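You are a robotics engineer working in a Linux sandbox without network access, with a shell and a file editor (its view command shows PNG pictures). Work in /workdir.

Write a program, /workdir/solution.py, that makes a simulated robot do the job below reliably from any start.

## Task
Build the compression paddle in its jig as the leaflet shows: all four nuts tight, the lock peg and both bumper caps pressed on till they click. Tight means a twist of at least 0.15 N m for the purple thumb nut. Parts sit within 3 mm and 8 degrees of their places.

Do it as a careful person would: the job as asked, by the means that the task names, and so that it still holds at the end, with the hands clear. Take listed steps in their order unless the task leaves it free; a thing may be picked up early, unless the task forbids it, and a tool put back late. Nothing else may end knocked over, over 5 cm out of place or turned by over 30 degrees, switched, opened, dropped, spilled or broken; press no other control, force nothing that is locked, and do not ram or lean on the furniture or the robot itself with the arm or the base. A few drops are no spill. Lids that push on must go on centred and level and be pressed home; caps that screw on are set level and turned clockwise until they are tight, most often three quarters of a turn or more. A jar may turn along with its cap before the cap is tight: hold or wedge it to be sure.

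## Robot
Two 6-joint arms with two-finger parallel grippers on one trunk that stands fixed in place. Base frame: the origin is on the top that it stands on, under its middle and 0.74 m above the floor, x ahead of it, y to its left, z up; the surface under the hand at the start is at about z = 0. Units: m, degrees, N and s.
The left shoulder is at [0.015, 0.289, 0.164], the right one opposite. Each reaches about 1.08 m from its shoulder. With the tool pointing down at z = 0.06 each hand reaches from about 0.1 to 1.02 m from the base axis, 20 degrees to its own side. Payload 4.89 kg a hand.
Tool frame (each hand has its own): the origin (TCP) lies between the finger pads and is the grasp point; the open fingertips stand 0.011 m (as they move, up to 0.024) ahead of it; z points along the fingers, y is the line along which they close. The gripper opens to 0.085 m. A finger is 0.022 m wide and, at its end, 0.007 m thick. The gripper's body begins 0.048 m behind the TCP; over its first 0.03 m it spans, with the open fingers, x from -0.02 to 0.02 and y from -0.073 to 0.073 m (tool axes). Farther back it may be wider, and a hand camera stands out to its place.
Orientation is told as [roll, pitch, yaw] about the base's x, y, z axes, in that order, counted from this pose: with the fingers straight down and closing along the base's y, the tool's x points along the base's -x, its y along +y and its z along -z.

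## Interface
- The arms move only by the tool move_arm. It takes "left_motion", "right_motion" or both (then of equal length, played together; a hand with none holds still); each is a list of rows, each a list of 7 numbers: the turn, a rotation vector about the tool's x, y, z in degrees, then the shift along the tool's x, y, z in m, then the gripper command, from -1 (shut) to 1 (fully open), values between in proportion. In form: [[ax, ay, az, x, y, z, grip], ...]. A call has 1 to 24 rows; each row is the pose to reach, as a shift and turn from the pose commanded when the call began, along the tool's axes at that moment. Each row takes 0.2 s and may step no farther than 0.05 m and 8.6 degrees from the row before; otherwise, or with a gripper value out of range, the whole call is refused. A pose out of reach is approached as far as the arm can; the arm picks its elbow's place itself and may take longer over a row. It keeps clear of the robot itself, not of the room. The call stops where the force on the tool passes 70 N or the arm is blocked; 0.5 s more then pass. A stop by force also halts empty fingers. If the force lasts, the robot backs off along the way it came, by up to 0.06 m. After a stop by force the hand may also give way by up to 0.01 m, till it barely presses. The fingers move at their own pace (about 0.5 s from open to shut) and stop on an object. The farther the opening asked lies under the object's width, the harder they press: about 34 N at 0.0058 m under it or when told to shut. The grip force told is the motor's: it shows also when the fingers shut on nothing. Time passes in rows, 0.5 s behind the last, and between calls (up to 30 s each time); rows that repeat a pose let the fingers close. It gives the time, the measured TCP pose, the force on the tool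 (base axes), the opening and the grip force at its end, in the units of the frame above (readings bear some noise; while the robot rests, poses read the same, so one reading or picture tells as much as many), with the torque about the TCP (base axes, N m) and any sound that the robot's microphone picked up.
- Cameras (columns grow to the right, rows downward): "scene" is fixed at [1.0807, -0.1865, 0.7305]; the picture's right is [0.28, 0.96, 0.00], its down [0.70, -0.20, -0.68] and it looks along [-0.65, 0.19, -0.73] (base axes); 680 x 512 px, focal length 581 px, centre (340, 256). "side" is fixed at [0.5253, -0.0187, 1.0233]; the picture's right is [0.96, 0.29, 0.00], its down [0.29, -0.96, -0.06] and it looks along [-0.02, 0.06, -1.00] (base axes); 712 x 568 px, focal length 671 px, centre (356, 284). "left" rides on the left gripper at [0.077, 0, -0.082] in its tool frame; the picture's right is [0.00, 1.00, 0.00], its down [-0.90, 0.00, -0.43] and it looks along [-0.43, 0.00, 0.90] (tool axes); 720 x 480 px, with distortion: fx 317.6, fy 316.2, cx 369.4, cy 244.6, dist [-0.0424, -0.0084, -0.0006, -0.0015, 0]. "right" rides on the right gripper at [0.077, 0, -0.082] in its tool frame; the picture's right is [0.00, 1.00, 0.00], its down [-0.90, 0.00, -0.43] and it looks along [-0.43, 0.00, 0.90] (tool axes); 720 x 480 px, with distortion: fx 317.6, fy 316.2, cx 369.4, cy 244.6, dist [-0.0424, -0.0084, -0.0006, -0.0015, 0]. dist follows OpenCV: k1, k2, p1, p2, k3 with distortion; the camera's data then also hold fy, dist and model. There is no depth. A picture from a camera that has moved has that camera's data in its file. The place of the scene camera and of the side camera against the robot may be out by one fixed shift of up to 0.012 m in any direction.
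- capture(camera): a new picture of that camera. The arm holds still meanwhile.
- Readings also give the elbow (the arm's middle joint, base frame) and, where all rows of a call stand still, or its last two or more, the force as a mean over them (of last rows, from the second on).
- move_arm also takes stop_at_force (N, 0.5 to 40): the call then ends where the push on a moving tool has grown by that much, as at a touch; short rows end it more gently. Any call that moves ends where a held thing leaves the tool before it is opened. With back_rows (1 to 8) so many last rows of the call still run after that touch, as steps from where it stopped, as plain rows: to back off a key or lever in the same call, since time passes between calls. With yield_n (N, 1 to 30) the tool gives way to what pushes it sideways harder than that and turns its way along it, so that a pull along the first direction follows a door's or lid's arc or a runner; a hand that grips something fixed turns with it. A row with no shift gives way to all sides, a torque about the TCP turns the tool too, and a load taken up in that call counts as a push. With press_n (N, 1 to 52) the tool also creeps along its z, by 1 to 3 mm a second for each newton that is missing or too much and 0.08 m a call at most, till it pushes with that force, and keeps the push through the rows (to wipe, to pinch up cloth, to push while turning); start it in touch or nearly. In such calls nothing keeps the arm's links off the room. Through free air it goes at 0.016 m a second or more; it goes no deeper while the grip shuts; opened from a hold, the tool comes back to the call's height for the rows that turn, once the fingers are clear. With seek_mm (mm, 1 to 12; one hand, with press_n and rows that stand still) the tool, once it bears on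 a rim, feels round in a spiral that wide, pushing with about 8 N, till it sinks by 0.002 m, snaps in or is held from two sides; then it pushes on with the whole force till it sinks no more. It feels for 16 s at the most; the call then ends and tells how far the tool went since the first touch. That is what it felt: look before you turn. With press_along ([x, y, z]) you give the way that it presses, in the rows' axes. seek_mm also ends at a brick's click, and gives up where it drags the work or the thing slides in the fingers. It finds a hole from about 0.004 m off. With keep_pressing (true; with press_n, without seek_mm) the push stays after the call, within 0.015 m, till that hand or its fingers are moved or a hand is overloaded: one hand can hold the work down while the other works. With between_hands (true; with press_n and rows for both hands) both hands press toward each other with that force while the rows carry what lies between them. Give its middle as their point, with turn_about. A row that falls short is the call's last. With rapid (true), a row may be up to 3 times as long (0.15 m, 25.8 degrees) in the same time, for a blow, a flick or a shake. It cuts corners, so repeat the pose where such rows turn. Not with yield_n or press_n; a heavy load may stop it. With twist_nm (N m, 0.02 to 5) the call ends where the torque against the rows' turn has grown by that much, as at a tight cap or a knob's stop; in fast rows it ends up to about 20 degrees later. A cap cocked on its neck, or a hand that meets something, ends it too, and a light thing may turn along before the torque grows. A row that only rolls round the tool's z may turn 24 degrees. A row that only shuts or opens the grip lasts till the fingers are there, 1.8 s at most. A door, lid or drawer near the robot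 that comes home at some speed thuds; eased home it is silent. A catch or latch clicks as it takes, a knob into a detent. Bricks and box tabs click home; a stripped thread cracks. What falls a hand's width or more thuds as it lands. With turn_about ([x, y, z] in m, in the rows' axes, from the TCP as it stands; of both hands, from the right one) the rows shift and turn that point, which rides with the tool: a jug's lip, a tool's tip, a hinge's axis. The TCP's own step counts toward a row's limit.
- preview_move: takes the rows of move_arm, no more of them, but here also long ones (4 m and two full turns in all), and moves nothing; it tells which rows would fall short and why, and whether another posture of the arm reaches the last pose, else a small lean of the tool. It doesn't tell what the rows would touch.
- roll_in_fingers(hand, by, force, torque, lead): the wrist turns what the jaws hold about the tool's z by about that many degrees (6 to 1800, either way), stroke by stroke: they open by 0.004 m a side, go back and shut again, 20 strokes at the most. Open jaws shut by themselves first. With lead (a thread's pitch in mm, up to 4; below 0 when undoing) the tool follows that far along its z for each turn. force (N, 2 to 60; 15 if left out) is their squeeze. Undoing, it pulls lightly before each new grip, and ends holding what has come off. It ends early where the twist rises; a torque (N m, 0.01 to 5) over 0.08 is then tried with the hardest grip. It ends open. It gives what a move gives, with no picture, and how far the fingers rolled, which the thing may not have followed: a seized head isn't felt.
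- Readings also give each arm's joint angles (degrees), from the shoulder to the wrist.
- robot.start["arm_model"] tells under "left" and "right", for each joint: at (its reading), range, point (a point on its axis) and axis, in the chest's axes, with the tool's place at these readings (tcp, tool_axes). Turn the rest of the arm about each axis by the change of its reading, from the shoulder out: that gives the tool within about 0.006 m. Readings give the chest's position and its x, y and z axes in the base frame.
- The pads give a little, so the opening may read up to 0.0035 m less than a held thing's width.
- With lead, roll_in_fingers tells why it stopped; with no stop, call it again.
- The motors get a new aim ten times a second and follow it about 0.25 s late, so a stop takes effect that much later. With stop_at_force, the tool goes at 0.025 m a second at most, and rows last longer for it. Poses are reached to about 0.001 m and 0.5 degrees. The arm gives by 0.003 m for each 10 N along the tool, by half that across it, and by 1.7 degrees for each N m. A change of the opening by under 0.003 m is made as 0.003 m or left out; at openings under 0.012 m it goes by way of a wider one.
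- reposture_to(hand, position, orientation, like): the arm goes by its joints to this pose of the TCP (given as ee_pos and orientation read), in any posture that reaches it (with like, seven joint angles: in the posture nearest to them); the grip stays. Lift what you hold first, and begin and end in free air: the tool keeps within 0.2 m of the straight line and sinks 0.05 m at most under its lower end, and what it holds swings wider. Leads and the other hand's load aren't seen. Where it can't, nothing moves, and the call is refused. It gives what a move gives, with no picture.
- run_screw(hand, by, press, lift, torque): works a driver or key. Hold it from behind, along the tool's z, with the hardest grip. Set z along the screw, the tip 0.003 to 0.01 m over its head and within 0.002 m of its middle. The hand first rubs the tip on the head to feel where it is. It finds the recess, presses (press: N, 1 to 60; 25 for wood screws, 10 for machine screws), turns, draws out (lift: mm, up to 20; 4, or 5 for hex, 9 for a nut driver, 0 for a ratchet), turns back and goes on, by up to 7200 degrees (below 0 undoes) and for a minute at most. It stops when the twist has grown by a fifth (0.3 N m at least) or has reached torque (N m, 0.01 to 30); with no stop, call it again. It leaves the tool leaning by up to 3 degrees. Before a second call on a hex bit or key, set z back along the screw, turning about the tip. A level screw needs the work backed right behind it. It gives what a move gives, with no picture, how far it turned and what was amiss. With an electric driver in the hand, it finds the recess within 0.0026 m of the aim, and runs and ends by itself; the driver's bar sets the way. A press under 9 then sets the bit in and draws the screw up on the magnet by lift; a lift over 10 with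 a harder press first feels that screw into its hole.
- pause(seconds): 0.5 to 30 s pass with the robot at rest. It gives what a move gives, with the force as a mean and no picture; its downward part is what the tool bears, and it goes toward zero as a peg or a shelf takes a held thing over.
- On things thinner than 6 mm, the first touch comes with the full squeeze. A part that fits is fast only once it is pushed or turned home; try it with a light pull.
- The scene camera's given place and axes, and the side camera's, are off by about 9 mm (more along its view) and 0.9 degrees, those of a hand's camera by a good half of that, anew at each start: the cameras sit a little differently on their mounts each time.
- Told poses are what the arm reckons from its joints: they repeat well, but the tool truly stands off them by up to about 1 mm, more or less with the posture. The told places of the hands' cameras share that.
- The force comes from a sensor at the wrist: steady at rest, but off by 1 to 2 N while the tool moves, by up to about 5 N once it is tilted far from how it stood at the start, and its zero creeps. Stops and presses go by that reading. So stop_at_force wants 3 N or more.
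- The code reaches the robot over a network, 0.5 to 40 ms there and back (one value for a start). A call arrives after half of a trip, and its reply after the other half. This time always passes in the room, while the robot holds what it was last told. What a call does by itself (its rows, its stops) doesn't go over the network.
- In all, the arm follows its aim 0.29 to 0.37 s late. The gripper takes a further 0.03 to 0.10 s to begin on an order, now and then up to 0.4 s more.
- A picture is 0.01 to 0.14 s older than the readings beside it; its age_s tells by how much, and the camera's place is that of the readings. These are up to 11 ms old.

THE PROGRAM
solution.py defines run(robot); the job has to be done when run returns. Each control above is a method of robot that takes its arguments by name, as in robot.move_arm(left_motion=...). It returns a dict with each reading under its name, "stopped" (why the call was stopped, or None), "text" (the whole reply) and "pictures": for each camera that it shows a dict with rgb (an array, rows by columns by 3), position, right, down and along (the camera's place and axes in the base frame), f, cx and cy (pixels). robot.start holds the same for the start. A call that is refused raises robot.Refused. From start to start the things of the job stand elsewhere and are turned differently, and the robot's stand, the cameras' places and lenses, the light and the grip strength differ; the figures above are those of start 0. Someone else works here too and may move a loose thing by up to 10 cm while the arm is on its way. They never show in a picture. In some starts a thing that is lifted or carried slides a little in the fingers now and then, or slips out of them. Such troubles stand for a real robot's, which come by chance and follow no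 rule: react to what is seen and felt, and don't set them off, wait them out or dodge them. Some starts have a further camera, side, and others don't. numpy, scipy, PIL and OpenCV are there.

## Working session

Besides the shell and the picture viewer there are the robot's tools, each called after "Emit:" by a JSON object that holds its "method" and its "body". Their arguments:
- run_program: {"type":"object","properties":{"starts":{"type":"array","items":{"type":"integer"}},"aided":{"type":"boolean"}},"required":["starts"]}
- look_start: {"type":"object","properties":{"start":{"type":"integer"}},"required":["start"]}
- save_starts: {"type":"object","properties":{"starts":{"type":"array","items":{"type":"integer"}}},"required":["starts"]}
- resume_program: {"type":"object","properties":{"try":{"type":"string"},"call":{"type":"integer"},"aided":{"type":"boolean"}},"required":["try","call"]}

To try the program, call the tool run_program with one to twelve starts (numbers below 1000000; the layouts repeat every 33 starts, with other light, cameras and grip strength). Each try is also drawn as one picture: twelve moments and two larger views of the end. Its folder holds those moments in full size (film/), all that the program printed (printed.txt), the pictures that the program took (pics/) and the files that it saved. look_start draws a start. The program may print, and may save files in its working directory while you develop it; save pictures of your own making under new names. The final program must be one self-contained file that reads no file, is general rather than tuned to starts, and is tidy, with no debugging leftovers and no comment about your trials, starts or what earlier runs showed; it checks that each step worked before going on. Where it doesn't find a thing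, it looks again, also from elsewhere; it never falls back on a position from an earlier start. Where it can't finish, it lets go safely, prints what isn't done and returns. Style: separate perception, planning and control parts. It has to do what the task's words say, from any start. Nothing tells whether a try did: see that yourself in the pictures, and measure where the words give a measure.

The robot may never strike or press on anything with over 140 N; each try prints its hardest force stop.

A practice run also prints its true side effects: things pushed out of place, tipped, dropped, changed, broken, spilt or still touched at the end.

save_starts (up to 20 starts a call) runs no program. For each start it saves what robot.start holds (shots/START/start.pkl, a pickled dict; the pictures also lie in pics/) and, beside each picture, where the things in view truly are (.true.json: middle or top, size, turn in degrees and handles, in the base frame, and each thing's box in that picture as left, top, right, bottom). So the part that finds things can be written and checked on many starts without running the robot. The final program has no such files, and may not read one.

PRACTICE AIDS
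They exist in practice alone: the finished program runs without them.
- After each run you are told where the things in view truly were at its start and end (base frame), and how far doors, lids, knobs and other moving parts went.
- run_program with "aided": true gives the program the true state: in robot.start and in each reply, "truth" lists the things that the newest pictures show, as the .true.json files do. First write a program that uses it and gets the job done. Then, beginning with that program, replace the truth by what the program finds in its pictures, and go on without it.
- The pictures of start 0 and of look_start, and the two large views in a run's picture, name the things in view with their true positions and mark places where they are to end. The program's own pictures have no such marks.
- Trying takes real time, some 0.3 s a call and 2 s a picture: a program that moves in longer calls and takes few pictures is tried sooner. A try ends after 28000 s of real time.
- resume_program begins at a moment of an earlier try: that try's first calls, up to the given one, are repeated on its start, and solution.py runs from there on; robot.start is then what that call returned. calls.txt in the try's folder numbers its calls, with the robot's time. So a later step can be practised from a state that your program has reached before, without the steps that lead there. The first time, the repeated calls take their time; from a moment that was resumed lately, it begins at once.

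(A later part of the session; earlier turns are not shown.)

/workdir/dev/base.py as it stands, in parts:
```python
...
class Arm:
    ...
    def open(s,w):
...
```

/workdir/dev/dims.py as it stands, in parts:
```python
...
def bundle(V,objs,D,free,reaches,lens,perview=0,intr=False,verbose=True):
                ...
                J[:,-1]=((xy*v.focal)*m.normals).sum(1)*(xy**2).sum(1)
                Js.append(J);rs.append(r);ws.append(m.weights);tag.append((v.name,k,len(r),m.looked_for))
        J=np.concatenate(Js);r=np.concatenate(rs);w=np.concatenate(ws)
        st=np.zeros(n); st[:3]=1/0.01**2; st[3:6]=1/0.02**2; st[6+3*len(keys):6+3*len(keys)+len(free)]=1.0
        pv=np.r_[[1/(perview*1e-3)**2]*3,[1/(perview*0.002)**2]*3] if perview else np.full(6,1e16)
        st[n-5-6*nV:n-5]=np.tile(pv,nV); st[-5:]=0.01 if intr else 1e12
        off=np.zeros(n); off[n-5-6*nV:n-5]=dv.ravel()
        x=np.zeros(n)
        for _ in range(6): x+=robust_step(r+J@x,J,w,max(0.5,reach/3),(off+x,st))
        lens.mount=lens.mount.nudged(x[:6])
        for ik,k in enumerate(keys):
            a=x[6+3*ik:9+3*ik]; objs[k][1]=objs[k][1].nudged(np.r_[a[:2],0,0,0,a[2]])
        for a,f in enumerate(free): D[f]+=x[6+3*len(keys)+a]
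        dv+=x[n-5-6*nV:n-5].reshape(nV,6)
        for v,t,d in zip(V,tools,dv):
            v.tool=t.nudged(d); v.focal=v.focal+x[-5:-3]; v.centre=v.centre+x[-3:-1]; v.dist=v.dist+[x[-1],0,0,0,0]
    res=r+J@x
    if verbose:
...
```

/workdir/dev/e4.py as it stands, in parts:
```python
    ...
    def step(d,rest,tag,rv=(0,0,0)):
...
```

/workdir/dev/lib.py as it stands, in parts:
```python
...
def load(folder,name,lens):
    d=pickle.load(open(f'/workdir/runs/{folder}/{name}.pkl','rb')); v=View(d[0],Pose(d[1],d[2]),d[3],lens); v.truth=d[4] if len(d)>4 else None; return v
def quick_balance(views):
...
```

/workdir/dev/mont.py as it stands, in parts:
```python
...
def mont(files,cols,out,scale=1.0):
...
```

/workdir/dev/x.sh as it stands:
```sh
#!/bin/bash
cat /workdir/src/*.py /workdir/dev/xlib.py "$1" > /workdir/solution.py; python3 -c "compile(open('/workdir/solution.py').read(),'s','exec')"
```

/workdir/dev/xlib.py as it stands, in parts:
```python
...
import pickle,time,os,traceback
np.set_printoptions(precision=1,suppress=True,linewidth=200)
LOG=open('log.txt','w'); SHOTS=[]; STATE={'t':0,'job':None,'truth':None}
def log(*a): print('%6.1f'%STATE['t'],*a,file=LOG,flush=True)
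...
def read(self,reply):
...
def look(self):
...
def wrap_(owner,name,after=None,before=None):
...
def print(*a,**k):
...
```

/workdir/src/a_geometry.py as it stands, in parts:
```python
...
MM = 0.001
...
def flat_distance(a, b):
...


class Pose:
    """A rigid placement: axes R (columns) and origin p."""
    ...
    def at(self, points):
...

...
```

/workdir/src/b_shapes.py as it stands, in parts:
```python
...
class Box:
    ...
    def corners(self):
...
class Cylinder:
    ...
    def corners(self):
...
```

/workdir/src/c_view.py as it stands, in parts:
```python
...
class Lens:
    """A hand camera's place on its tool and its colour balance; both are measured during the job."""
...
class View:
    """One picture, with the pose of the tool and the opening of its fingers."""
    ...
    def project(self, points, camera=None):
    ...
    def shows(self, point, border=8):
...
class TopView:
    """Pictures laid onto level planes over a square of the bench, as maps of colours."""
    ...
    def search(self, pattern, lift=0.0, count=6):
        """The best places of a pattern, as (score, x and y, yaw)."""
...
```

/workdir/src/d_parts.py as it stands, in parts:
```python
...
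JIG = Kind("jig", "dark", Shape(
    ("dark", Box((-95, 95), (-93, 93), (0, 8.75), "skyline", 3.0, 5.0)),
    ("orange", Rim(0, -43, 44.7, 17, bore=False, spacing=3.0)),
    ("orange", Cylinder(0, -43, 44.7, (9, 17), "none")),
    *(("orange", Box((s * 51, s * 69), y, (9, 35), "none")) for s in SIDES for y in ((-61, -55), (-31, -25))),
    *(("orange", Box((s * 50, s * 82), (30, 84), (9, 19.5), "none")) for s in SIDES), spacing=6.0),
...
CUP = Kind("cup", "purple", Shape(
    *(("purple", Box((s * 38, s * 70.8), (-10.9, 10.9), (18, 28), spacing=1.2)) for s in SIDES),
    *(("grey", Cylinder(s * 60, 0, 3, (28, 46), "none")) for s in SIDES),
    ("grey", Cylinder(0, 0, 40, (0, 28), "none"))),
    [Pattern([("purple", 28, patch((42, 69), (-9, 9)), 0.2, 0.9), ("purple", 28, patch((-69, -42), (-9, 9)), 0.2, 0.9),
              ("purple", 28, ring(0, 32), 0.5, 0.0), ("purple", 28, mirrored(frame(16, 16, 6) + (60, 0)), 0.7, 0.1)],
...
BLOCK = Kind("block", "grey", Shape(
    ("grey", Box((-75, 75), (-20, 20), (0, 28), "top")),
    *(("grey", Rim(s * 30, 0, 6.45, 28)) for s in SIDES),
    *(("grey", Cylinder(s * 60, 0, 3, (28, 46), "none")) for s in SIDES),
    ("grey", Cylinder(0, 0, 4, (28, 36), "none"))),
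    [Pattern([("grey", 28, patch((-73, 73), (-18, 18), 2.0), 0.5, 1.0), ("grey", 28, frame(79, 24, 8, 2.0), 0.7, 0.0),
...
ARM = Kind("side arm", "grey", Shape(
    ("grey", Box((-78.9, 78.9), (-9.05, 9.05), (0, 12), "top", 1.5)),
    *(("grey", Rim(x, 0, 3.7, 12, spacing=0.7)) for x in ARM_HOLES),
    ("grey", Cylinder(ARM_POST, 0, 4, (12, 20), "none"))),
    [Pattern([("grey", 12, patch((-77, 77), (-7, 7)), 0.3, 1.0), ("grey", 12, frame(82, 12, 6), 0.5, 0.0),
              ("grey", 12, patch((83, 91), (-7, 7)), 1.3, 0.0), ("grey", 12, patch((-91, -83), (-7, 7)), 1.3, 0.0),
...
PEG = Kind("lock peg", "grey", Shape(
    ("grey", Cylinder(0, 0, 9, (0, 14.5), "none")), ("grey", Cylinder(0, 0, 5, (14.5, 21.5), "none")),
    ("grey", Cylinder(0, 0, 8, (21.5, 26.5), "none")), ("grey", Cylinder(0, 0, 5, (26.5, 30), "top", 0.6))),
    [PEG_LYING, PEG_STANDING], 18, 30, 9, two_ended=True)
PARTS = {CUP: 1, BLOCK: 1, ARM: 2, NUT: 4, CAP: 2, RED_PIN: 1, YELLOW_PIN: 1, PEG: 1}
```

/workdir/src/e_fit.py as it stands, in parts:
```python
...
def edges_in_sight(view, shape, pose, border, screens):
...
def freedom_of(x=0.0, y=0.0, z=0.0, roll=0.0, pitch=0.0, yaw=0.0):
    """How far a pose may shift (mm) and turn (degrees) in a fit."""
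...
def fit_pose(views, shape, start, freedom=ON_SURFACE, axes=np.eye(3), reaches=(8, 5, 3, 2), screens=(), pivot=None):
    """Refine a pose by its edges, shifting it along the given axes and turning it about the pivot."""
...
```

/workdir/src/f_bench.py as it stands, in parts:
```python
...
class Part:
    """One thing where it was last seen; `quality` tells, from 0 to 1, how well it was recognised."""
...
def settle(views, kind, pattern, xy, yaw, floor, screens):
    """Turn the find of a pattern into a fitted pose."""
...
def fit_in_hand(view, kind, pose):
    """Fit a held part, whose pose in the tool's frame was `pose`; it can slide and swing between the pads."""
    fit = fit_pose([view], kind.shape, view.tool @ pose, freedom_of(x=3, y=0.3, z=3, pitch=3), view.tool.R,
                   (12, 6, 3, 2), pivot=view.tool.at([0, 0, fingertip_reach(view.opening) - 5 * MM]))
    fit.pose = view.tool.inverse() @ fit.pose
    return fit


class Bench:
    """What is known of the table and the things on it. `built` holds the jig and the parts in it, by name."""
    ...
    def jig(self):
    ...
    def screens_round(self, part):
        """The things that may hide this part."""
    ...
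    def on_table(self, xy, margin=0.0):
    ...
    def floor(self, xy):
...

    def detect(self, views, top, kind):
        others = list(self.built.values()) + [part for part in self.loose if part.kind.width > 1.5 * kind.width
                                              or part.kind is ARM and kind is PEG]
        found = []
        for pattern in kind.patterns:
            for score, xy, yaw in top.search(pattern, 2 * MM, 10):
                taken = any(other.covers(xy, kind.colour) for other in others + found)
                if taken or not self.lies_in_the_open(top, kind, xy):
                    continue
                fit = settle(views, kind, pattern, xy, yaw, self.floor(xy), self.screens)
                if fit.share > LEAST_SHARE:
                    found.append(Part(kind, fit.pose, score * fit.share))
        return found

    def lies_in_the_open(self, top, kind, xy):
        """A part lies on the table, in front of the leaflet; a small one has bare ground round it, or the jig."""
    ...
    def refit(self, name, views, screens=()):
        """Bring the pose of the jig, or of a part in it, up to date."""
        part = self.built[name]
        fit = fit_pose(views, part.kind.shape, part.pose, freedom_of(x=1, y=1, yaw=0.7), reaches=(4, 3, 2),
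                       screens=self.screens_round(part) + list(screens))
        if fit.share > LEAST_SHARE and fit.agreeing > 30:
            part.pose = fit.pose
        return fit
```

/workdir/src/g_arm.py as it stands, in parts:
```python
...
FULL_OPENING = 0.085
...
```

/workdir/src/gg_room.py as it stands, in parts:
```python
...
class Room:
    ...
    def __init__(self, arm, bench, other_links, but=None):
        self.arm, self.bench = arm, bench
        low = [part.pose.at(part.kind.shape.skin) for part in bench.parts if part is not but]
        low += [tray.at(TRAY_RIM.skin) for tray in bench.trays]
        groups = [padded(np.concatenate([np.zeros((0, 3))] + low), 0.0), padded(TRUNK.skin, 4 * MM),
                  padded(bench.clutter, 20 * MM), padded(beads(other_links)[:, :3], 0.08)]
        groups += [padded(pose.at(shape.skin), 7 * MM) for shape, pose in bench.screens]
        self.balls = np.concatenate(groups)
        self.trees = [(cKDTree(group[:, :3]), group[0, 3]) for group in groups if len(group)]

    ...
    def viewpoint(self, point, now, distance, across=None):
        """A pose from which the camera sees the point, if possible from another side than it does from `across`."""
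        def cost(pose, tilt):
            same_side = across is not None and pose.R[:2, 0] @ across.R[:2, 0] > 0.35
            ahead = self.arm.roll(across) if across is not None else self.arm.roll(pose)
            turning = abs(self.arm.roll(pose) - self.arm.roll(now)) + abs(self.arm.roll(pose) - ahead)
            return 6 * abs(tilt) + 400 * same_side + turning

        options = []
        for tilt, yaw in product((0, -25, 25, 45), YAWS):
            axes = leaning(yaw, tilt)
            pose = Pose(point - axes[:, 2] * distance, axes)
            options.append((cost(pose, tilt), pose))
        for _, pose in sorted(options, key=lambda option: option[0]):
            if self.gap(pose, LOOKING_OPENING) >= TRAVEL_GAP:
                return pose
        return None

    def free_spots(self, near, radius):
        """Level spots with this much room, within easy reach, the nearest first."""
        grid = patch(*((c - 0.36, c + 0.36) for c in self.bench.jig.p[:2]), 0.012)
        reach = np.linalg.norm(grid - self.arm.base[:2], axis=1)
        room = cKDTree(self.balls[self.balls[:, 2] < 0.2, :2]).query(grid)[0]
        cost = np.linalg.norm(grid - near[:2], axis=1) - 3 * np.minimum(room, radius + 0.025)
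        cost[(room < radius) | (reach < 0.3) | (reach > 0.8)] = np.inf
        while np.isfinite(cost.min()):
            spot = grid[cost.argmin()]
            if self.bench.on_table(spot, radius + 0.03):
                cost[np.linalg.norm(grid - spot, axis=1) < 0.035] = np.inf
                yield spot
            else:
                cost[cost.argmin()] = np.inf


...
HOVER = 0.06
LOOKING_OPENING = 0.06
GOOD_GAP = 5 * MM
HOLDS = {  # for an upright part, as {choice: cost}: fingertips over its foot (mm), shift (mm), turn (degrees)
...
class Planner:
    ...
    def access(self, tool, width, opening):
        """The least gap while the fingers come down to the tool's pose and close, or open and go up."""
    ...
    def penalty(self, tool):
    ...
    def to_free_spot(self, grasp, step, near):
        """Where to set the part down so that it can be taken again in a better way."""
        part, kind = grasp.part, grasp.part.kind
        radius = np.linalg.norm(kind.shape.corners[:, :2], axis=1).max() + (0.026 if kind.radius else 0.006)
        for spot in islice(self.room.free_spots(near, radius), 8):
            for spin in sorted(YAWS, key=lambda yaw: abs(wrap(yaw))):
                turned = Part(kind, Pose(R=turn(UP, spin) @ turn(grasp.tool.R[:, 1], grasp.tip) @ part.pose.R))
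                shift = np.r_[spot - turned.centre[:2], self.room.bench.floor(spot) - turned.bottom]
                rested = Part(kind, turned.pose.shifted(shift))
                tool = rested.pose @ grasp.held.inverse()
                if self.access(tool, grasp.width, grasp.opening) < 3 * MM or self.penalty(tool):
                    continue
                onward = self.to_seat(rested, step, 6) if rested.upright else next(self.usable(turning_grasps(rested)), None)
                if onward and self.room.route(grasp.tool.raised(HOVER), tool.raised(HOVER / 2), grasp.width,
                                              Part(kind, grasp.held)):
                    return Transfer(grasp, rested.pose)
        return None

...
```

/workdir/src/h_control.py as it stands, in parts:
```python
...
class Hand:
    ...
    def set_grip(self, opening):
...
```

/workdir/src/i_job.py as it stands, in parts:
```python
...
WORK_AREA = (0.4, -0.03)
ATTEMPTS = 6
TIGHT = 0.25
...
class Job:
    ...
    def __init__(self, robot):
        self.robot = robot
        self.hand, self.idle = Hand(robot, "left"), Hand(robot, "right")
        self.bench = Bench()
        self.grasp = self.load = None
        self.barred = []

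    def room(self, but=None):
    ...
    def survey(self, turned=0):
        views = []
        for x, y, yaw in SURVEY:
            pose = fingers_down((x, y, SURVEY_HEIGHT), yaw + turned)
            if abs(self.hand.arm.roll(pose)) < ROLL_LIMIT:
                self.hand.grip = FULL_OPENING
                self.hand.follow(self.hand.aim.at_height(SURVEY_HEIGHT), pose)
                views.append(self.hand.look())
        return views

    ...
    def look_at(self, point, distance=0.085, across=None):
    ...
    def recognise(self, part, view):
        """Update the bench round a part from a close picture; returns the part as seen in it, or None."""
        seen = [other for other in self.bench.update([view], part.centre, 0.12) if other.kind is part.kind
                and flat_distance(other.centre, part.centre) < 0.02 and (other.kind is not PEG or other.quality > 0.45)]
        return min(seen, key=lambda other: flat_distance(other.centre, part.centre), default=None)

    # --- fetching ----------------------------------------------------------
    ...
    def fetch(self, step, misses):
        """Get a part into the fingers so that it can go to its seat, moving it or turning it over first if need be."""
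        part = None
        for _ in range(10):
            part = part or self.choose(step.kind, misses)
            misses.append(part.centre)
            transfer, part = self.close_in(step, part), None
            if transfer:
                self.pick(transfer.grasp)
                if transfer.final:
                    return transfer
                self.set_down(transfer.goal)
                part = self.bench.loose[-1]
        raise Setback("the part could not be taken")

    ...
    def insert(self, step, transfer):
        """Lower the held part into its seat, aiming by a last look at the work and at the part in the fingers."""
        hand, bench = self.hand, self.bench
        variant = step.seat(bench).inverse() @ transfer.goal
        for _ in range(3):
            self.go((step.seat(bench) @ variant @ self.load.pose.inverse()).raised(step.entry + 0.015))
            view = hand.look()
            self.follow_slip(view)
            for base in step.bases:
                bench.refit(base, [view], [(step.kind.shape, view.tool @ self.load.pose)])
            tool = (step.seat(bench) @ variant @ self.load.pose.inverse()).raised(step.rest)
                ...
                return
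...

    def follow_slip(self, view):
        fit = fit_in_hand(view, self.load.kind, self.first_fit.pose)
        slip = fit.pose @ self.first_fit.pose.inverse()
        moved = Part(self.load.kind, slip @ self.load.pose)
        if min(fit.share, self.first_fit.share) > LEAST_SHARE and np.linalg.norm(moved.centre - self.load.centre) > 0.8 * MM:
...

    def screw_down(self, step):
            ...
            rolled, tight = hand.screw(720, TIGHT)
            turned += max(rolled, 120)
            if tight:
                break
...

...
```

```bash
cd /workdir/runs; cut -c1-190 012_start0/log.txt | grep -v ' look ' | head -90; echo; cut -c1-190 012_start1/log.txt | sed -n 12,28p
```

```text
  39.8 calibrated share 0.96 n2961 views 12 mount [ 3.   2.9 -2.1]
  39.8 prepared ['lock', 'yell', 'red ', 'cap', 'cap', 'nut', 'nut', 'nut', 'nut', 'side', 'side', 'bloc', 'cup']
  39.8 STEP cup loose 13
  63.3   sharpen d [ 0.3 -0.3 -0.5]
  63.3  pick cup [143.   90.6  17.5] t0 q0.78 | true-est [ 0.  -0.6] z0.5 tilt 0 yaw316 tilt0 h14.0 s0.0 open85 tip0 roll-8
  71.3   in hand: d [ 0.   0.1 -0.6] ang 1.7 share 0.75 n89  true-est [ 0.4 -0.1] z1.3 tilt 0
  73.1  held w80.1 g20
  77.8   in hand: d [ 1.2  0.  -1. ] ang 0.6 share 0.86 n103  true-est [0.3 0.2] z0.2 tilt 0
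  77.8   refit jig d [-0.  -0.1  0. ] 0.1 deg share 0.98 n158  true-est [ 0.5 -0.4] z-0.0 tilt 0
  81.5    ~ left [422.9 -72.4  35.8] F [-0.7  0.3  0.7] M [-1. -1.  4.] w80.1 g20 stopped in row 8 (left hand): TOUCH
  81.5   lowered, off goal [ 0.2 -0.6  3.2] F [-0.7  0.3  0.7]
  85.1   refit cup d [ 0.  -0.8 -0. ] -0.2 deg share 0.77 n125  true-est [0.9 0.5] z-0.0 tilt 0
  85.1 STEP block loose 12
  92.2   sharpen d [ 0.4 -0.4 -0.4]
  92.2  pick block [ 503.5 -260.2   17.6] t0 q0.95 | true-est [0.5 0.2] z0.4 tilt 0 yaw315 tilt0 h10.0 s0.0 open52 tip0 roll-2
  99.2   in hand: d [ 0.  -0.1 -0. ] ang 0.3 share 1.00 n208  true-est [ 0.  -0.3] z0.6 tilt 0
 101.0  held w39.9 g34
 105.5   in hand: d [-0.1 -0.   0.1] ang 0.0 share 0.99 n207  true-est [-0.1 -0. ] z0.2 tilt 0
 105.5   refit jig d [ 0.2 -0.3  0. ] -0.0 deg share 0.99 n155  true-est [ 0.4 -0.1] z-0.0 tilt 0
 109.6    ~ left [339.6 -16.7  42. ] F [-0.6 -0.2 -2.6] M [ 2. -8.  0.] w39.9 g33 stopped in row 10 (left hand): TOUCH
 109.6   lowered, off goal [0.1 0.2 2.5] F [-0.6 -0.2 -2.6]
 113.4   refit block d [ 0.5  0.6 -0. ] 0.1 deg share 0.99 n261  true-est [ 0.1 -0.7] z-0.0 tilt 0
 113.4 STEP left arm loose 12
 120.1   sharpen d [ 0.3 -0.3 -1.2]
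 120.1  pick side arm [ 543.9 -198.7    8.8] t0 q0.94 | true-est [ 0.1 -0.3] z1.2 tilt 0 yaw-45 tilt0 h2.5 s0.0 open30 tip0 roll3
 126.9   in hand: d [ 0.2 -0.1 -1. ] ang 0.1 share 1.00 n217  true-est [0.3 0.5] z0.4 tilt 0
 128.8  held w18.0 g23
 134.2   in hand: d [ 0. -0. -0.] ang 0.1 share 0.97 n210  true-est [-0.   0.3] z0.6 tilt 0
 134.2   refit block d [-0.3 -1.1 -0. ] -0.2 deg share 0.98 n41  true-est [0.3 0.5] z-0.0 tilt 0
 134.2   refit cup d [ 0.6 -0.2  0. ] -0.1 deg share 0.54 n63  true-est [0.3 0.7] z-0.0 tilt 0
 139.1   lowered, off goal [-0.  -1.   1.3] F [-1.2  0.3  3.1]
 143.2   refit left arm d [ 0.4 -1.2 -0. ] -0.0 deg share 0.91 n243  true-est [ 0.  -0.4] z-0.0 tilt 0
 143.2 STEP right arm loose 12
 156.1 PRINT right arm: there is no room to take the part
 183.4   sharpen d [ 0.2 -0.2 -0.6]
 183.4  pick side arm [ 584.7 -157.6    9.4] t0 q0.94 | true-est [ 0.3 -0.4] z0.6 tilt 0 yaw-45 tilt0 h2.5 s0.0 open30 tip0 roll7
 190.9   in hand: d [ 0.3  0.  -0.4] ang 0.2 share 1.00 n218  true-est [0.4 0.3] z0.6 tilt 0
 192.7  held w18.0 g34
 192.7  set_down at [ 578.6 -180.9    4. ] tilt 0
 198.2    ~ left [ 578.8 -181.1   29.5] F [-1.5 -0.2  0.1] M [  1. -20.  -1.] w18.0 g33 stopped in row 6 (left hand): TOUCH
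 198.2   lowered, off goal [ 0.2 -0.2  2. ] F [-1.5 -0.2  0.1]
 209.4   sharpen d [-0.2  0.1 -0.4]
 209.4  pick side arm [ 578.6 -180.9    9.6] t0 q0.95 | true-est [ 0.4 -0.1] z0.4 tilt 0 yaw120 tilt0 h2.5 s0.0 open30 tip0 roll-159
 216.5   in hand: d [-0.2 -0.   0.8] ang 0.3 share 0.97 n218  true-est [ 0.4 -0.1] z1.1 tilt 0
 218.2  held w18.0 g34
 223.2   in hand: d [-0.2 -0.   0.3] ang 0.1 share 0.86 n214  true-est [-0.4  0.1] z1.9 tilt 0
 223.2   refit block d [-0.3  0.6 -0. ] 0.2 deg share 0.99 n221  true-est [ 0.6 -0.1] z-0.0 tilt 0
 223.2   refit cup d [-1.2 -0.3 -0. ] -0.3 deg share 0.95 n40  true-est [0.6 1. ] z-0.0 tilt 0
 228.1    ~ left [426.1  -4.7  64.6] F [-0.6  0.   0.5] M [7. 3. 1.] w18.0 g34 stopped in row 14 (left hand): TOUCH
 228.1   lowered, off goal [-0.3 -0.4  3.1] F [-0.6  0.   0.5]
 231.7   refit right arm d [-0.6 -0.2 -0. ] 0.4 deg share 0.96 n246  true-est [ 0.3 -0.4] z-0.0 tilt 0
 231.7 STEP left nut on the block loose 9
 237.0   sharpen d [-0.   0.1 -0.1]
 237.0  pick nut [264.9 121.5  10.9] t0 q0.77 | true-est [ 0.1 -0.5] z0.1 tilt 0 yaw255 tilt0 h3.0 s0.0 open36 tip0 roll71
 243.1   in hand: d [-2.3 -0.1  2.9] ang 1.9 share 0.72 n81  true-est [0.6 2.1] z2.6 tilt 1
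 244.9  held w22.8 g30
 247.9   in hand: d [-3.6 -0.1  3.9] ang 2.6 share 0.71 n80  true-est [-5.1  3.1] z7.3 tilt 1
 247.9   refit block d [-0.   0.3  0. ] -0.2 deg share 0.99 n212  true-est [ 0.6 -0.4] z-0.0 tilt 0
 250.8   lowered, off goal [ 0.4 -0.5 -0.4] F [-0.8  0.   0.1]
 270.9    ~ left [304.9 -65.4  80.7] F [-0.2 -0.4 -0.2] M [ 8.  2. -1.] w0.0 g28 fingers rolled: 170.0 strokes: 2 stopped: the grip shut on nothing
 273.0    ~ left [304.9 -65.4  80.7] F [-0.1 -0.3  0.1] M [ 7.  2. -1.] w0.0 g27 fingers rolled: 0.0 strokes: 0 stopped: the jaws are shut, and hold nothing
 275.1    ~ left [304.9 -65.4  80.7] F [-0.4 -0.4 -0.1] M [ 8. -3. -1.] w0.0 g27 fingers rolled: 0.0 strokes: 0 stopped: the jaws are shut, and hold nothing
 277.2    ~ left [304.9 -65.4  80.7] F [ 0.1 -0.2 -0.1] M [ 5.  4. -1.] w0.0 g27 fingers rolled: 0.0 strokes: 0 stopped: the jaws are shut, and hold nothing
 279.4    ~ left [304.9 -65.4  80.7] F [-0.3 -0.3 -0.1] M [ 6. -2. -1.] w0.0 g28 fingers rolled: 0.0 strokes: 0 stopped: the jaws are shut, and hold nothing
 281.4    ~ left [304.9 -65.4  80.7] F [-0.1 -0.2 -0.2] M [ 5.  2. -1.] w0.0 g28 fingers rolled: 0.0 strokes: 0 stopped: the jaws are shut, and hold nothing
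 283.6    ~ left [304.9 -65.4  80.7] F [ 0.  -0.4 -0.1] M [9. 1. 0.] w0.0 g27 fingers rolled: 0.0 strokes: 0 stopped: the jaws are shut, and hold nothing
 285.7    ~ left [304.9 -65.4  80.7] F [-0.2 -0.2 -0.3] M [ 4.  0. -1.] w0.0 g27 fingers rolled: 0.0 strokes: 0 stopped: the jaws are shut, and hold nothing
 287.8    ~ left [304.9 -65.4  80.7] F [-0.4 -0.4 -0.1] M [ 8. -2. -1.] w0.0 g28 fingers rolled: 0.0 strokes: 0 stopped: the jaws are shut, and hold nothing
 289.9    ~ left [304.9 -65.4  80.7] F [-0.3 -0.4 -0.2] M [ 9. -2. -1.] w0.0 g27 fingers rolled: 0.0 strokes: 0 stopped: the jaws are shut, and hold nothing
 292.0    ~ left [304.9 -65.4  80.7] F [-0.2 -0.2 -0.1] M [ 5.  0. -1.] w0.0 g27 fingers rolled: 0.0 strokes: 0 stopped: the jaws are shut, and hold nothing
 294.1    ~ left [304.9 -65.4  80.7] F [-0.1 -0.2 -0.4] M [5. 1. 0.] w0.0 g28 fingers rolled: 0.0 strokes: 0 stopped: the jaws are shut, and hold nothing
 296.2    ~ left [304.9 -65.4  80.7] F [-0.2 -0.2 -0.2] M [ 5.  0. -1.] w0.0 g28 fingers rolled: 0.0 strokes: 0 stopped: the jaws are shut, and hold nothing
 298.3    ~ left [304.9 -65.4  80.7] F [-0.1 -0.2 -0.2] M [5. 2. 0.] w0.0 g27 fingers rolled: 0.0 strokes: 0 stopped: the jaws are shut, and hold nothing
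 300.4    ~ left [304.9 -65.4  80.7] F [-0.2 -0.4 -0.1] M [ 5.  1. -1.] w0.0 g27 fingers rolled: 0.0 strokes: 0 stopped: the jaws are shut, and hold nothing
 302.5    ~ left [304.9 -65.4  80.7] F [-0.4 -0.4 -0.2] M [ 8. -3. -1.] w0.0 g27 fingers rolled: 0.0 strokes: 0 stopped: the jaws are shut, and hold nothing
 304.6    ~ left [304.9 -65.4  80.7] F [-0.2 -0.2 -0.2] M [ 6.  0. -1.] w0.0 g28 fingers rolled: 0.0 strokes: 0 stopped: the jaws are shut, and hold nothing
 306.7    ~ left [304.9 -65.4  80.7] F [-0.3 -0.2 -0.4] M [ 4. -2. -1.] w0.0 g27 fingers rolled: 0.0 strokes: 0 stopped: the jaws are shut, and hold nothing
 308.8    ~ left [304.9 -65.4  80.7] F [-0.3 -0.3 -0.5] M [ 6. -1. -1.] w0.0 g27 fingers rolled: 0.0 strokes: 0 stopped: the jaws are shut, and hold nothing
 310.9    ~ left [304.9 -65.4  80.7] F [-0.3 -0.1 -0.2] M [ 3. -3. -1.] w0.0 g27 fingers rolled: 0.0 strokes: 0 stopped: the jaws are shut, and hold nothing
 313.0    ~ left [304.9 -65.4  80.7] F [-0.2 -0.2 -0.2] M [ 4. -1. -1.] w0.0 g27 fingers rolled: 0.0 strokes: 0 stopped: the jaws are shut, and hold nothing
 315.1    ~ left [304.9 -65.4  80.7] F [-0.2  0.1 -0.2] M [ 2.  0. -2.] w0.0 g28 fingers rolled: 0.0 strokes: 0 stopped: the jaws are shut, and hold nothing
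 317.2    ~ left [304.9 -65.4  80.7] F [-0.5 -0.3  0. ] M [ 7. -3.  0.] w0.0 g27 fingers rolled: 0.0 strokes: 0 stopped: the jaws are shut, and hold nothing
 319.3    ~ left [304.9 -65.4  80.7] F [-0.2 -0.3 -0.2] M [ 6. -1. -1.] w0.0 g28 fingers rolled: 0.0 strokes: 0 stopped: the jaws are shut, and hold nothing
 321.4    ~ left [304.9 -65.4  80.7] F [-0.2 -0.3 -0.3] M [ 8. -1. -1.] w0.0 g27 fingers rolled: 0.0 strokes: 0 stopped: the jaws are shut, and hold nothing
 323.6    ~ left [304.9 -65.4  80.7] F [-0.4 -0.2 -0.2] M [ 5. -3. -1.] w0.0 g27 fingers rolled: 0.0 strokes: 0 stopped: the jaws are shut, and hold nothing
 325.7    ~ left [304.9 -65.4  80.7] F [-0.4 -0.3 -0.4] M [ 6. -2. -1.] w0.0 g27 fingers rolled: 0.0 strokes: 0 stopped: the jaws are shut, and hold nothing
 327.3 PRINT left nut on the block: the nut does not get tight
 327.3 PRINT not done: left nut on the block

  40.3   look 11 prepare
  40.3 calibrated share 0.98 n2895 views 12 mount [-1.1 -3.6  2.4]
  40.3 prepared ['lock', 'yell', 'red ', 'cap', 'cap', 'nut', 'nut', 'nut', 'nut', 'side', 'side', 'bloc', 'cup']
  40.3 STEP cup loose 13
  59.4   look 12 fetch/close_in/look_at
  63.1   look 13 fetch/close_in/look_round/look_at
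  66.1   look 14 fetch/close_in/look_round/look_at
  74.7   look 15 fetch/close_in/look_at
  78.3   look 16 fetch/close_in/look_round/look_at
  81.5   look 17 fetch/close_in/look_round/look_at
  90.3   look 18 fetch/close_in/look_at
  94.0   look 19 fetch/close_in/look_round/look_at
  97.0   look 20 fetch/close_in/look_round/look_at
 104.9   look 21 fetch/close_in/look_at
 108.6   look 22 fetch/close_in/look_round/look_at
 111.5   look 23 fetch/close_in/look_round/look_at
 119.4   look 24 fetch/close_in/look_at
```

```bash
cd /workdir/dev; cat >> lib.py <<'E'
class Run:
    def __init__(s,f):
        s.f='/workdir/runs/'+f; s.S=pickle.load(open(s.f+'/shots.pkl','rb')); s.lens=Lens(); s.lens.mount=Pose(*s.S[-1]['mount']); s.lens.gain=s.S[-1]['gain']
    def __getitem__(s,n):
        d=s.S[n]; pic=dict(d['pic']); pic['rgb']=np.ascontiguousarray(cv2.imread(s.f+'/v%03d.png'%n)[...,::-1]); v=View(pic,Pose(d['p'],d['R']),d['opening'],s.lens); v.truth=d['truth']; v.who=d['who']; v.n=n; return v
    def bench(s,name):
        d=pickle.load(open(s.f+'/state_%s.pkl'%name.replace(' ','_'),'rb')); K={k.name:k for k in list(PARTS)+[JIG]}; B=Bench(); B.leaflet=Pose(*d['leaflet']); B.table=d['table']; B.trays=[Pose(*t) for t in d['trays']]; B.clutter=d['clutter']
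        B.loose=[Part(K[k],Pose(p,R),q) for k,p,R,q in d['loose']]; B.built={n:Part(K[k],Pose(p,R)) for n,(k,p,R) in d['built'].items()}; return B
def show(view,items=(),box=None,k=1.0,gain=1.1,text=None,matches=None,pad=20):
    pts=[np.zeros((0,2))]
    for shape,pose in items:
        e,_=edges_in_sight(view,shape,pose,0,()); pts.append(view.project(pose.at(e.point)))
    pts=np.concatenate(pts); H,W=view.raw.shape[:2]
    if box=='auto': lo=np.clip(pts.min(0)-pad,0,[W-9,H-9]).astype(int); hi=np.clip(pts.max(0)+pad,lo+8,[W,H]).astype(int)
    elif box is None: lo,hi=np.array([0,0]),np.array([W,H])
    else: lo,hi=np.array(box[:2]),np.array(box[2:])
    if k>20: k=k/max(hi-lo)
    im=np.clip((view.raw[lo[1]:hi[1],lo[0]:hi[0]]*view.lens.gain)[...,::-1]*gain,0,255).astype(np.uint8)
    im=cv2.resize(im,None,fx=k,fy=k,interpolation=cv2.INTER_CUBIC if k>=1 else cv2.INTER_AREA)
    for P,c in ((pts,(0,255,0)),(matches.pixels if matches else [],(0,0,255))):
        for p in P: cv2.circle(im,tuple(np.round(((p-lo+0.5)*k-0.5)*16).astype(int).tolist()),12,c,-1,cv2.LINE_AA,4)
    if text: cv2.putText(im,str(text),(3,14),0,.5,(0,255,255))
    return im
E
grep -n ' look ' ../runs/012_start0/log.txt | tail -8; cat > t1.py <<'E'
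from lib import *
ims=[]
for f in ('012_start1','012_start5'):
    R=Run(f); B=R.bench('cup'); cup=[p for p in B.loose if p.kind is CUP][0]; v=R[12]
    top=TopView([v],cup.centre,.12,.0015,B.screens); fs=top.search(CUP.patterns[0],.002,10); print(fs)
    for sc,xy,yaw in fs:
        print(B.lies_in_the_open(top,CUP,xy)); fit=settle([v],CUP,CUP.patterns[0],xy,yaw,B.floor(xy),B.screens); print(fit.share,fit.agreeing,v.shows(np.r_[xy,.032]))
    ims.append(show(v,[cup.screen],(130,60,610,420),1.0))
R=Run('012_start0'); n=len(R.S)
for k in (n-2,n-1):
    v=R[k]; ims.append(show(v,[],(290,250,450,370),3.0,text=v.who))
mont(ims,2,'m.png')
E
python3 t1.py
```

```text
82: 209.4   look 40 fetch/close_in
85: 216.5   look 41 fetch/pick
88: 223.2   look 42 insert
94: 231.7   look 43 confirm
97: 235.0   look 44 fetch/close_in/look_at
98: 237.0   look 45 fetch/close_in
101: 243.1   look 46 fetch/pick
104: 247.9   look 47 insert
[]
[(0.2462175488471985, array([0.18, 0.11]), 156.0)]
True
0.17901234567901234 29 True
```

View /workdir/dev/m.png

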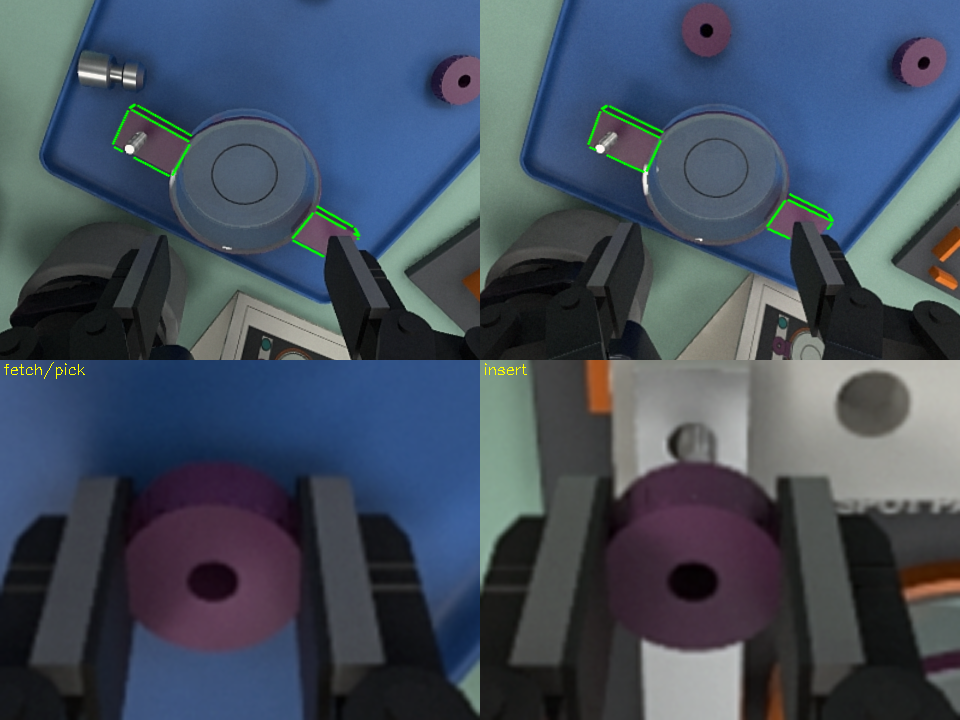

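```bash
cd /workdir/src; python3 - <<'E'
s=open('gg_room.py').read()
s=s.replace("LOOKING_OPENING = 0.06\n","").replace("LOOKING_OPENING","FULL_OPENING")
s=s.replace('''        self.trees = [''','''        self.floor_plan = cKDTree(self.balls[self.balls[:, 2] < 0.2, :2])
        self.trees = [''')
s=s.replace("room = cKDTree(self.balls[self.balls[:, 2] < 0.2, :2]).query(grid)[0]","room = self.floor_plan.query(grid)[0]")
s=s.replace('''    def free_spots(self''','''    def has_room_for(self, part):
        footprint = part.pose.at(part.kind.shape.skin)[::3, :2]
        return self.floor_plan.query(footprint)[0].min() > 8 * MM and all(
            self.bench.on_table(xy, 0.02) for xy in part.pose.at(part.kind.shape.corners)[::4])

    def free_spots(self''')
s=s.replace('''        radius = np.linalg.norm(kind.shape.corners[:, :2], axis=1).max() + (0.026 if kind.radius else 0.006)
        for spot in islice(self.room.free_spots(near, radius), 8):''','''        for spot in islice(self.room.free_spots(near, kind.width / 2 + 0.026), 12):''')
s=s.replace('''                if self.access(tool, grasp.width, grasp.opening) < 3 * MM or self.penalty(tool):
                    continue''','''                if self.penalty(tool) or not self.room.has_room_for(rested):
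                    continue
                if self.access(tool, grasp.width, grasp.opening) < 3 * MM:
                    continue''')
open('gg_room.py','w').write(s)

s=open('f_bench.py').read()
s=s.replace("(12, 6, 3, 2), pivot=view.tool","(3, 2, 2), pivot=view.tool")
s=s.replace('''    def detect(self''','''    def track(self, part, view):
        """Whether the picture shows a part's edges where they were."""
        fit = fit_pose([view], part.kind.shape, part.pose, reaches=(4, 3, 2), screens=self.screens_round(part),
                       pivot=part.centre)
        found = fit.share > 0.6 and fit.agreeing > 25 and (part.upright or part.kind is not PEG)
        if found:
            part.pose = fit.pose
        return found

    def detect(self''')
s=s.replace("freedom_of(x=1, y=1, yaw=0.7), reaches=(4, 3, 2)","freedom_of(x=0.5, y=0.5, yaw=0.4), reaches=(4, 3, 2)")
open('f_bench.py','w').write(s)

s=open('i_job.py').read()
s=s.replace("LOOKING_OPENING","FULL_OPENING")
s=s.replace('''        return min(seen, key=lambda other: flat_distance(other.centre, part.centre), default=None)
''','''        if seen:
            return min(seen, key=lambda other: flat_distance(other.centre, part.centre))
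        return part if part in self.bench.loose and self.bench.track(part, view) else None
''')
s=s.replace("bench.refit(base, [view], [(step","bench.refit(base, self.work_views + [view], [(step")
s=s.replace("        self.barred = []\n","        self.barred, self.work_views = [], []\n")
s=s.replace('''        fit = fit_in_hand(view, self.load.kind, self.first_fit.pose)
''','''        fit = fit_in_hand(view, self.load.kind, self.first_fit.pose)
        return
''')
s=s.replace('''        self.hand.set_grip(FULL_OPENING)
        view = self.hand.look()
        self.bench.refit(step.name, [view])
''','''        centre = self.bench.jig.at([0, 0, 0.04])
        first = self.look_at(centre, 0.11)
        self.work_views = [first, self.look_at(centre, 0.11, first.tool)]
        for name, part in self.bench.built.items():
            if name == step.name or part.kind in (CUP, BLOCK, ARM):
                self.bench.refit(name, self.work_views)
''')
s=s.replace('''            turned += max(rolled, 120)
            if tight:''','''            turned += rolled
            if tight or rolled < 700:''')
s=s.replace("for _ in range(10):\n            part = part or","for _ in range(6):\n            part = part or").replace("ATTEMPTS = 6","ATTEMPTS = 3")
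open('i_job.py','w').write(s)
s=open('../dev/xlib.py').read()
s+='''
def _fl(r,h,*g,**k):
    if 'stop_at_force' in k and r: log('   guarded arrive off',(h.pose.p-g[-1].p)*1000)
wrap_(Hand,'follow',after=_fl)
'''
s=s.replace("np.set_printoptions(precision=1","np.set_printoptions(precision=1")
open('../dev/xlib.py','w').write(s)
E
cd ..; sed -i 's/LOOKING_OPENING/FULL_OPENING/' dev/t_plan.py; dev/x.sh dev/none.py; cd dev; python3 t_plan.py 0 4 18 26 | cut -c1-200
```

```text
0 8s side arm*[t0 h2.5 s0 tip0 20/20] nut*[t15 h3 s0 tip0 7/20] nut*[t15 h3 s0 tip0 20/20] red pin*[t-30 h1.5 s-5.5 tip90 5/11] lock peg*[t0 h2 s0 tip0 20/20] cap*[t15 h3 s0 tip0 6/20] cap*[t0 h3 s-5 
4 7s side arm[t15 h2.5 s0 tip0 19/10] side arm*[t0 h2.5 s0 tip0 20/20] side arm[t15 h2.5 s0 tip0 20/7] lock peg*[t0 h2 s0 tip0 20/20]
18 7s cap*[t15 h3 s0 tip0 20/20]
26 8s nut*[t15 h3 s0 tip0 20/20] nut*[t0 h3 s4 tip0 19/20] cap*[t0 h3 s-5 tip0 2/20] cap*[t0 h3 s5 tip0 4/20]
```

Emit:
{"method": "run_program", "body": {"starts": [0,1,5,4], "aided": true}}

```text
start 0: the program ran to its end; ended at 212 s after 113 calls; force stops 0; side effects: none; picture: runs/013_start0/film.png
truly, at the start (base frame, m): black paddle jig middle [0.387, -0.049, 0.018], turned 56.0 degrees; grey carrier block middle [0.504, -0.26, 0.027], turned 135.0 degrees; clear spot cup middle [0.143, 0.09, 0.027], turned 136.0 degrees; silver side arm middle [0.544, -0.199, 0.014], turned -135.0 degrees; red coding pin middle [0.624, -0.004, 0.006], turned 132.0 degrees; silver side arm middle [0.585, -0.158, 0.014], turned -135.0 degrees; yellow coding pin middle [0.68, -0.129, 0.016], turned 143.0 degrees; purple thumb nut middle [0.265, 0.121, 0.011], turned 136.0 degrees; purple thumb nut middle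 [0.184, 0.264, 0.011], turned -35.0 degrees; purple thumb nut middle [0.312, 0.17, 0.011], turned 136.0 degrees; purple thumb nut middle [0.22, 0.29, 0.011], turned -110.0 degrees; teal bumper cap middle [0.741, -0.227, 0.007], turned -81.0 degrees; teal bumper cap middle [0.679, -0.084, 0.007], turned 128.0 degrees; steel lock peg middle [0.211, 0.222, 0.013], turned -10.0 degrees; paddle arm tray middle [0.573, -0.191, 0.006], turned 135.0 degrees; paddle leaflet middle [0.197, -0.214, 0.133], turned 134.0 degrees
truly, at the end (base frame, m): black paddle jig middle [0.387, -0.049, 0.018], turned 56.0 degrees; grey carrier block middle [0.34, -0.016, 0.033], turned 56.0 degrees; clear spot cup middle [0.422, -0.073, 0.033], turned -124.0 degrees; silver side arm middle [0.359, -0.103, 0.048], turned 56.0 degrees; red coding pin middle [0.624, -0.004, 0.006], turned 132.0 degrees; silver side arm middle [0.585, -0.158, 0.014], turned -135.0 degrees; yellow coding pin middle [0.68, -0.129, 0.016], turned 143.0 degrees; purple thumb nut middle [0.265, 0.121, 0.011], turned 136.0 degrees; purple thumb nut middle [0.184, 0.264, 0.011], turned -35.0 degrees; purple thumb nut middle [0.312, 0.17, 0.011], turned 136.0 degrees; purple thumb nut middle [0.22, 0.29, 0.011], turned -110.0 degrees; teal bumper cap middle [0.741, -0.227, 0.007], turned -81.0 degrees; teal bumper cap middle [0.679, -0.084, 0.007], turned 128.0 degrees; steel lock peg middle [0.212, 0.224, 0.013], turned 63.0 degrees; paddle arm tray middle [0.573, -0.191, 0.006], turned 135.0 degrees; paddle leaflet middle [0.197, -0.214, 0.133], turned 134.0 degrees
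161 right arm: there is no room to take the part
174 right arm: there is no room to take the part
199 right arm: there is no room to take the part
207 not done: right arm

start 1: the program ran to its end; ended at 371 s after 149 calls; force stops 0; side effects: none; picture: runs/013_start1/film.png
truly, at the start (base frame, m): black paddle jig middle [0.333, -0.073, 0.018], turned -148.0 degrees; grey carrier block middle [0.469, -0.288, 0.027], turned 131.0 degrees; clear spot cup middle [0.11, 0.061, 0.027], turned 134.0 degrees; silver side arm middle [0.514, -0.23, 0.014], turned -139.0 degrees; red coding pin middle [0.596, -0.144, 0.016], turned 50.0 degrees; silver side arm middle [0.558, -0.192, 0.014], turned -139.0 degrees; yellow coding pin middle [0.425, 0.057, 0.012], turned 37.0 degrees; purple thumb nut middle [0.232, 0.089, 0.011], turned 134.0 degrees; purple thumb nut middle [0.17, 0.158, 0.011], turned 158.0 degrees; purple thumb nut middle [0.281, 0.136, 0.011], turned 134.0 degrees; purple thumb nut middle [0.247, 0.209, 0.011], turned -104.0 degrees; teal bumper cap middle [0.709, -0.28, 0.007], turned -131.0 degrees; teal bumper cap middle [0.631, -0.128, 0.011], turned -162.0 degrees; steel lock peg middle [0.06, 0.135, 0.013], turned -26.0 degrees; paddle leaflet middle [0.163, -0.247, 0.133], turned 135.0 degrees; paddle arm tray middle [0.543, -0.224, 0.006], turned 131.0 degrees
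truly, at the end (base frame, m): black paddle jig middle [0.333, -0.073, 0.018], turned -148.0 degrees; grey carrier block middle [0.469, -0.288, 0.027], turned 131.0 degrees; clear spot cup middle [0.11, 0.061, 0.027], turned 134.0 degrees; silver side arm middle [0.514, -0.23, 0.014], turned -139.0 degrees; red coding pin middle [0.596, -0.144, 0.016], turned 50.0 degrees; silver side arm middle [0.558, -0.192, 0.014], turned -139.0 degrees; yellow coding pin middle [0.425, 0.057, 0.012], turned 37.0 degrees; purple thumb nut middle [0.232, 0.089, 0.011], turned 134.0 degrees; purple thumb nut middle [0.17, 0.158, 0.011], turned 158.0 degrees; purple thumb nut middle [0.281, 0.136, 0.011], turned 134.0 degrees; purple thumb nut middle [0.247, 0.209, 0.011], turned -104.0 degrees; teal bumper cap middle [0.709, -0.28, 0.007], turned -131.0 degrees; teal bumper cap middle [0.631, -0.128, 0.011], turned -162.0 degrees; steel lock peg middle [0.06, 0.135, 0.013], turned -26.0 degrees; paddle cup tray middle [0.168, 0.119, 0.006], turned 134.0 degrees; pink patient top middle [-0.149, 0.138, 0.044], its own corners (two of the hem, then the upper outer ends) [[-0.221, 0.199, 0.004], [-0.128, 0.145, 0.002], [-0.297, 0.104, 0.012], [-0.155, 0.23, 0.001]], the middle of its top edge [-0.093, 0.037, 0.004], 12% lying open
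149 cup: the part could not be taken
251 cup: the part could not be taken
352 cup: the part could not be taken
364 not done: cup

start 5: the program ran to its end; ended at 247 s after 129 calls; force stops 0; side effects: none; picture: runs/013_start5/film.png
truly, at the start (base frame, m): black paddle jig middle [0.354, -0.056, 0.018], turned 135.0 degrees; grey carrier block middle [0.455, -0.3, 0.027], turned 132.0 degrees; clear spot cup middle [0.116, 0.053, 0.027], turned 137.0 degrees; silver side arm middle [0.498, -0.241, 0.014], turned -138.0 degrees; red coding pin middle [0.397, 0.091, 0.012], turned -91.0 degrees; silver side arm middle [0.541, -0.202, 0.014], turned -138.0 degrees; yellow coding pin middle [0.611, -0.188, 0.016], turned 37.0 degrees; purple thumb nut middle [0.237, 0.086, 0.011], turned 137.0 degrees; purple thumb nut middle [0.133, 0.13, 0.011], turned -41.0 degrees; purple thumb nut middle [0.284, 0.136, 0.011], turned 137.0 degrees; purple thumb nut middle [0.21, 0.243, 0.011], turned -13.0 degrees; teal bumper cap middle [0.697, -0.171, 0.007], turned -114.0 degrees; teal bumper cap middle [0.511, -0.012, 0.007], turned 59.0 degrees; steel lock peg middle [0.156, 0.232, 0.013], turned 60.0 degrees; paddle leaflet middle [0.175, -0.261, 0.133], turned 134.0 degrees; paddle arm tray middle [0.527, -0.235, 0.006], turned 132.0 degrees
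truly, at the end (base frame, m): black paddle jig middle [0.354, -0.057, 0.018], turned 135.0 degrees; grey carrier block middle [0.313, -0.097, 0.033], turned 135.0 degrees; clear spot cup middle [0.384, -0.026, 0.033], turned 135.0 degrees; silver side arm middle [0.402, -0.094, 0.048], turned 134.0 degrees; red coding pin middle [0.397, 0.091, 0.012], turned -91.0 degrees; silver side arm middle [0.541, -0.202, 0.014], turned -138.0 degrees; yellow coding pin middle [0.611, -0.188, 0.016], turned 37.0 degrees; purple thumb nut middle [0.237, 0.086, 0.011], turned 137.0 degrees; purple thumb nut middle [0.133, 0.13, 0.011], turned -41.0 degrees; purple thumb nut middle [0.284, 0.136, 0.011], turned 137.0 degrees; purple thumb nut middle [0.21, 0.243, 0.011], turned -13.0 degrees; teal bumper cap middle [0.697, -0.171, 0.007], turned -114.0 degrees; teal bumper cap middle [0.511, -0.012, 0.007], turned 59.0 degrees; steel lock peg middle [0.158, 0.231, 0.013], turned -12.0 degrees; paddle arm tray middle [0.527, -0.235, 0.006], turned 132.0 degrees; paddle leaflet middle [0.192, -0.254, 0.133], turned 132.0 degrees
162 left arm: there is no room to take the part
209 right arm: there is no room to take the part
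222 right arm: there is no room to take the part
235 right arm: there is no room to take the part
243 not done: right arm

start 4: the program ran to its end; ended at 275 s after 138 calls; force stops 0; side effects: none; picture: runs/013_start4/film.png
truly, at the start (base frame, m): black paddle jig middle [0.355, -0.083, 0.018], turned 49.0 degrees; grey carrier block middle [0.468, -0.296, 0.027], turned 135.0 degrees; clear spot cup middle [0.126, 0.069, 0.027], turned 135.0 degrees; silver side arm middle [0.508, -0.234, 0.014], turned -135.0 degrees; red coding pin middle [0.574, -0.045, 0.012], turned -168.0 degrees; silver side arm middle [0.549, -0.193, 0.014], turned -135.0 degrees; yellow coding pin middle [0.421, 0.095, 0.012], turned 27.0 degrees; purple thumb nut middle [0.248, 0.098, 0.011], turned 135.0 degrees; purple thumb nut middle [0.264, 0.178, 0.011], turned -39.0 degrees; purple thumb nut middle [0.296, 0.146, 0.011], turned 135.0 degrees; purple thumb nut middle [0.312, 0.218, 0.007], turned 45.0 degrees; teal bumper cap middle [0.622, -0.267, 0.011], turned 176.0 degrees; teal bumper cap middle [0.511, -0.025, 0.007], turned -137.0 degrees; steel lock peg middle [0.183, 0.139, 0.013], turned 161.0 degrees; paddle leaflet middle [0.162, -0.246, 0.133], turned 135.0 degrees; paddle arm tray middle [0.537, -0.226, 0.006], turned 135.0 degrees
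truly, at the end (base frame, m): black paddle jig middle [0.355, -0.083, 0.018], turned 49.0 degrees; grey carrier block middle [0.312, -0.046, 0.033], turned 49.0 degrees; clear spot cup middle [0.388, -0.112, 0.033], turned -131.0 degrees; silver side arm middle [0.322, -0.134, 0.048], turned 50.0 degrees; red coding pin middle [0.574, -0.045, 0.012], turned -168.0 degrees; silver side arm middle [0.549, -0.193, 0.014], turned -135.0 degrees; yellow coding pin middle [0.421, 0.095, 0.012], turned 27.0 degrees; purple thumb nut middle [0.248, 0.098, 0.011], turned 135.0 degrees; purple thumb nut middle [0.264, 0.178, 0.011], turned -39.0 degrees; purple thumb nut middle [0.296, 0.146, 0.011], turned 135.0 degrees; purple thumb nut middle [0.312, 0.218, 0.007], turned 45.0 degrees; teal bumper cap middle [0.622, -0.267, 0.011], turned 176.0 degrees; teal bumper cap middle [0.511, -0.025, 0.007], turned -137.0 degrees; steel lock peg middle [0.183, 0.141, 0.013], turned 88.0 degrees; paddle arm tray middle [0.537, -0.226, 0.006], turned 135.0 degrees; paddle leaflet middle [0.162, -0.246, 0.133], turned 135.0 degrees
226 right arm: there is no room to take the part
239 right arm: there is no room to take the part
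263 right arm: there is no room to take the part
271 not done: right arm
```

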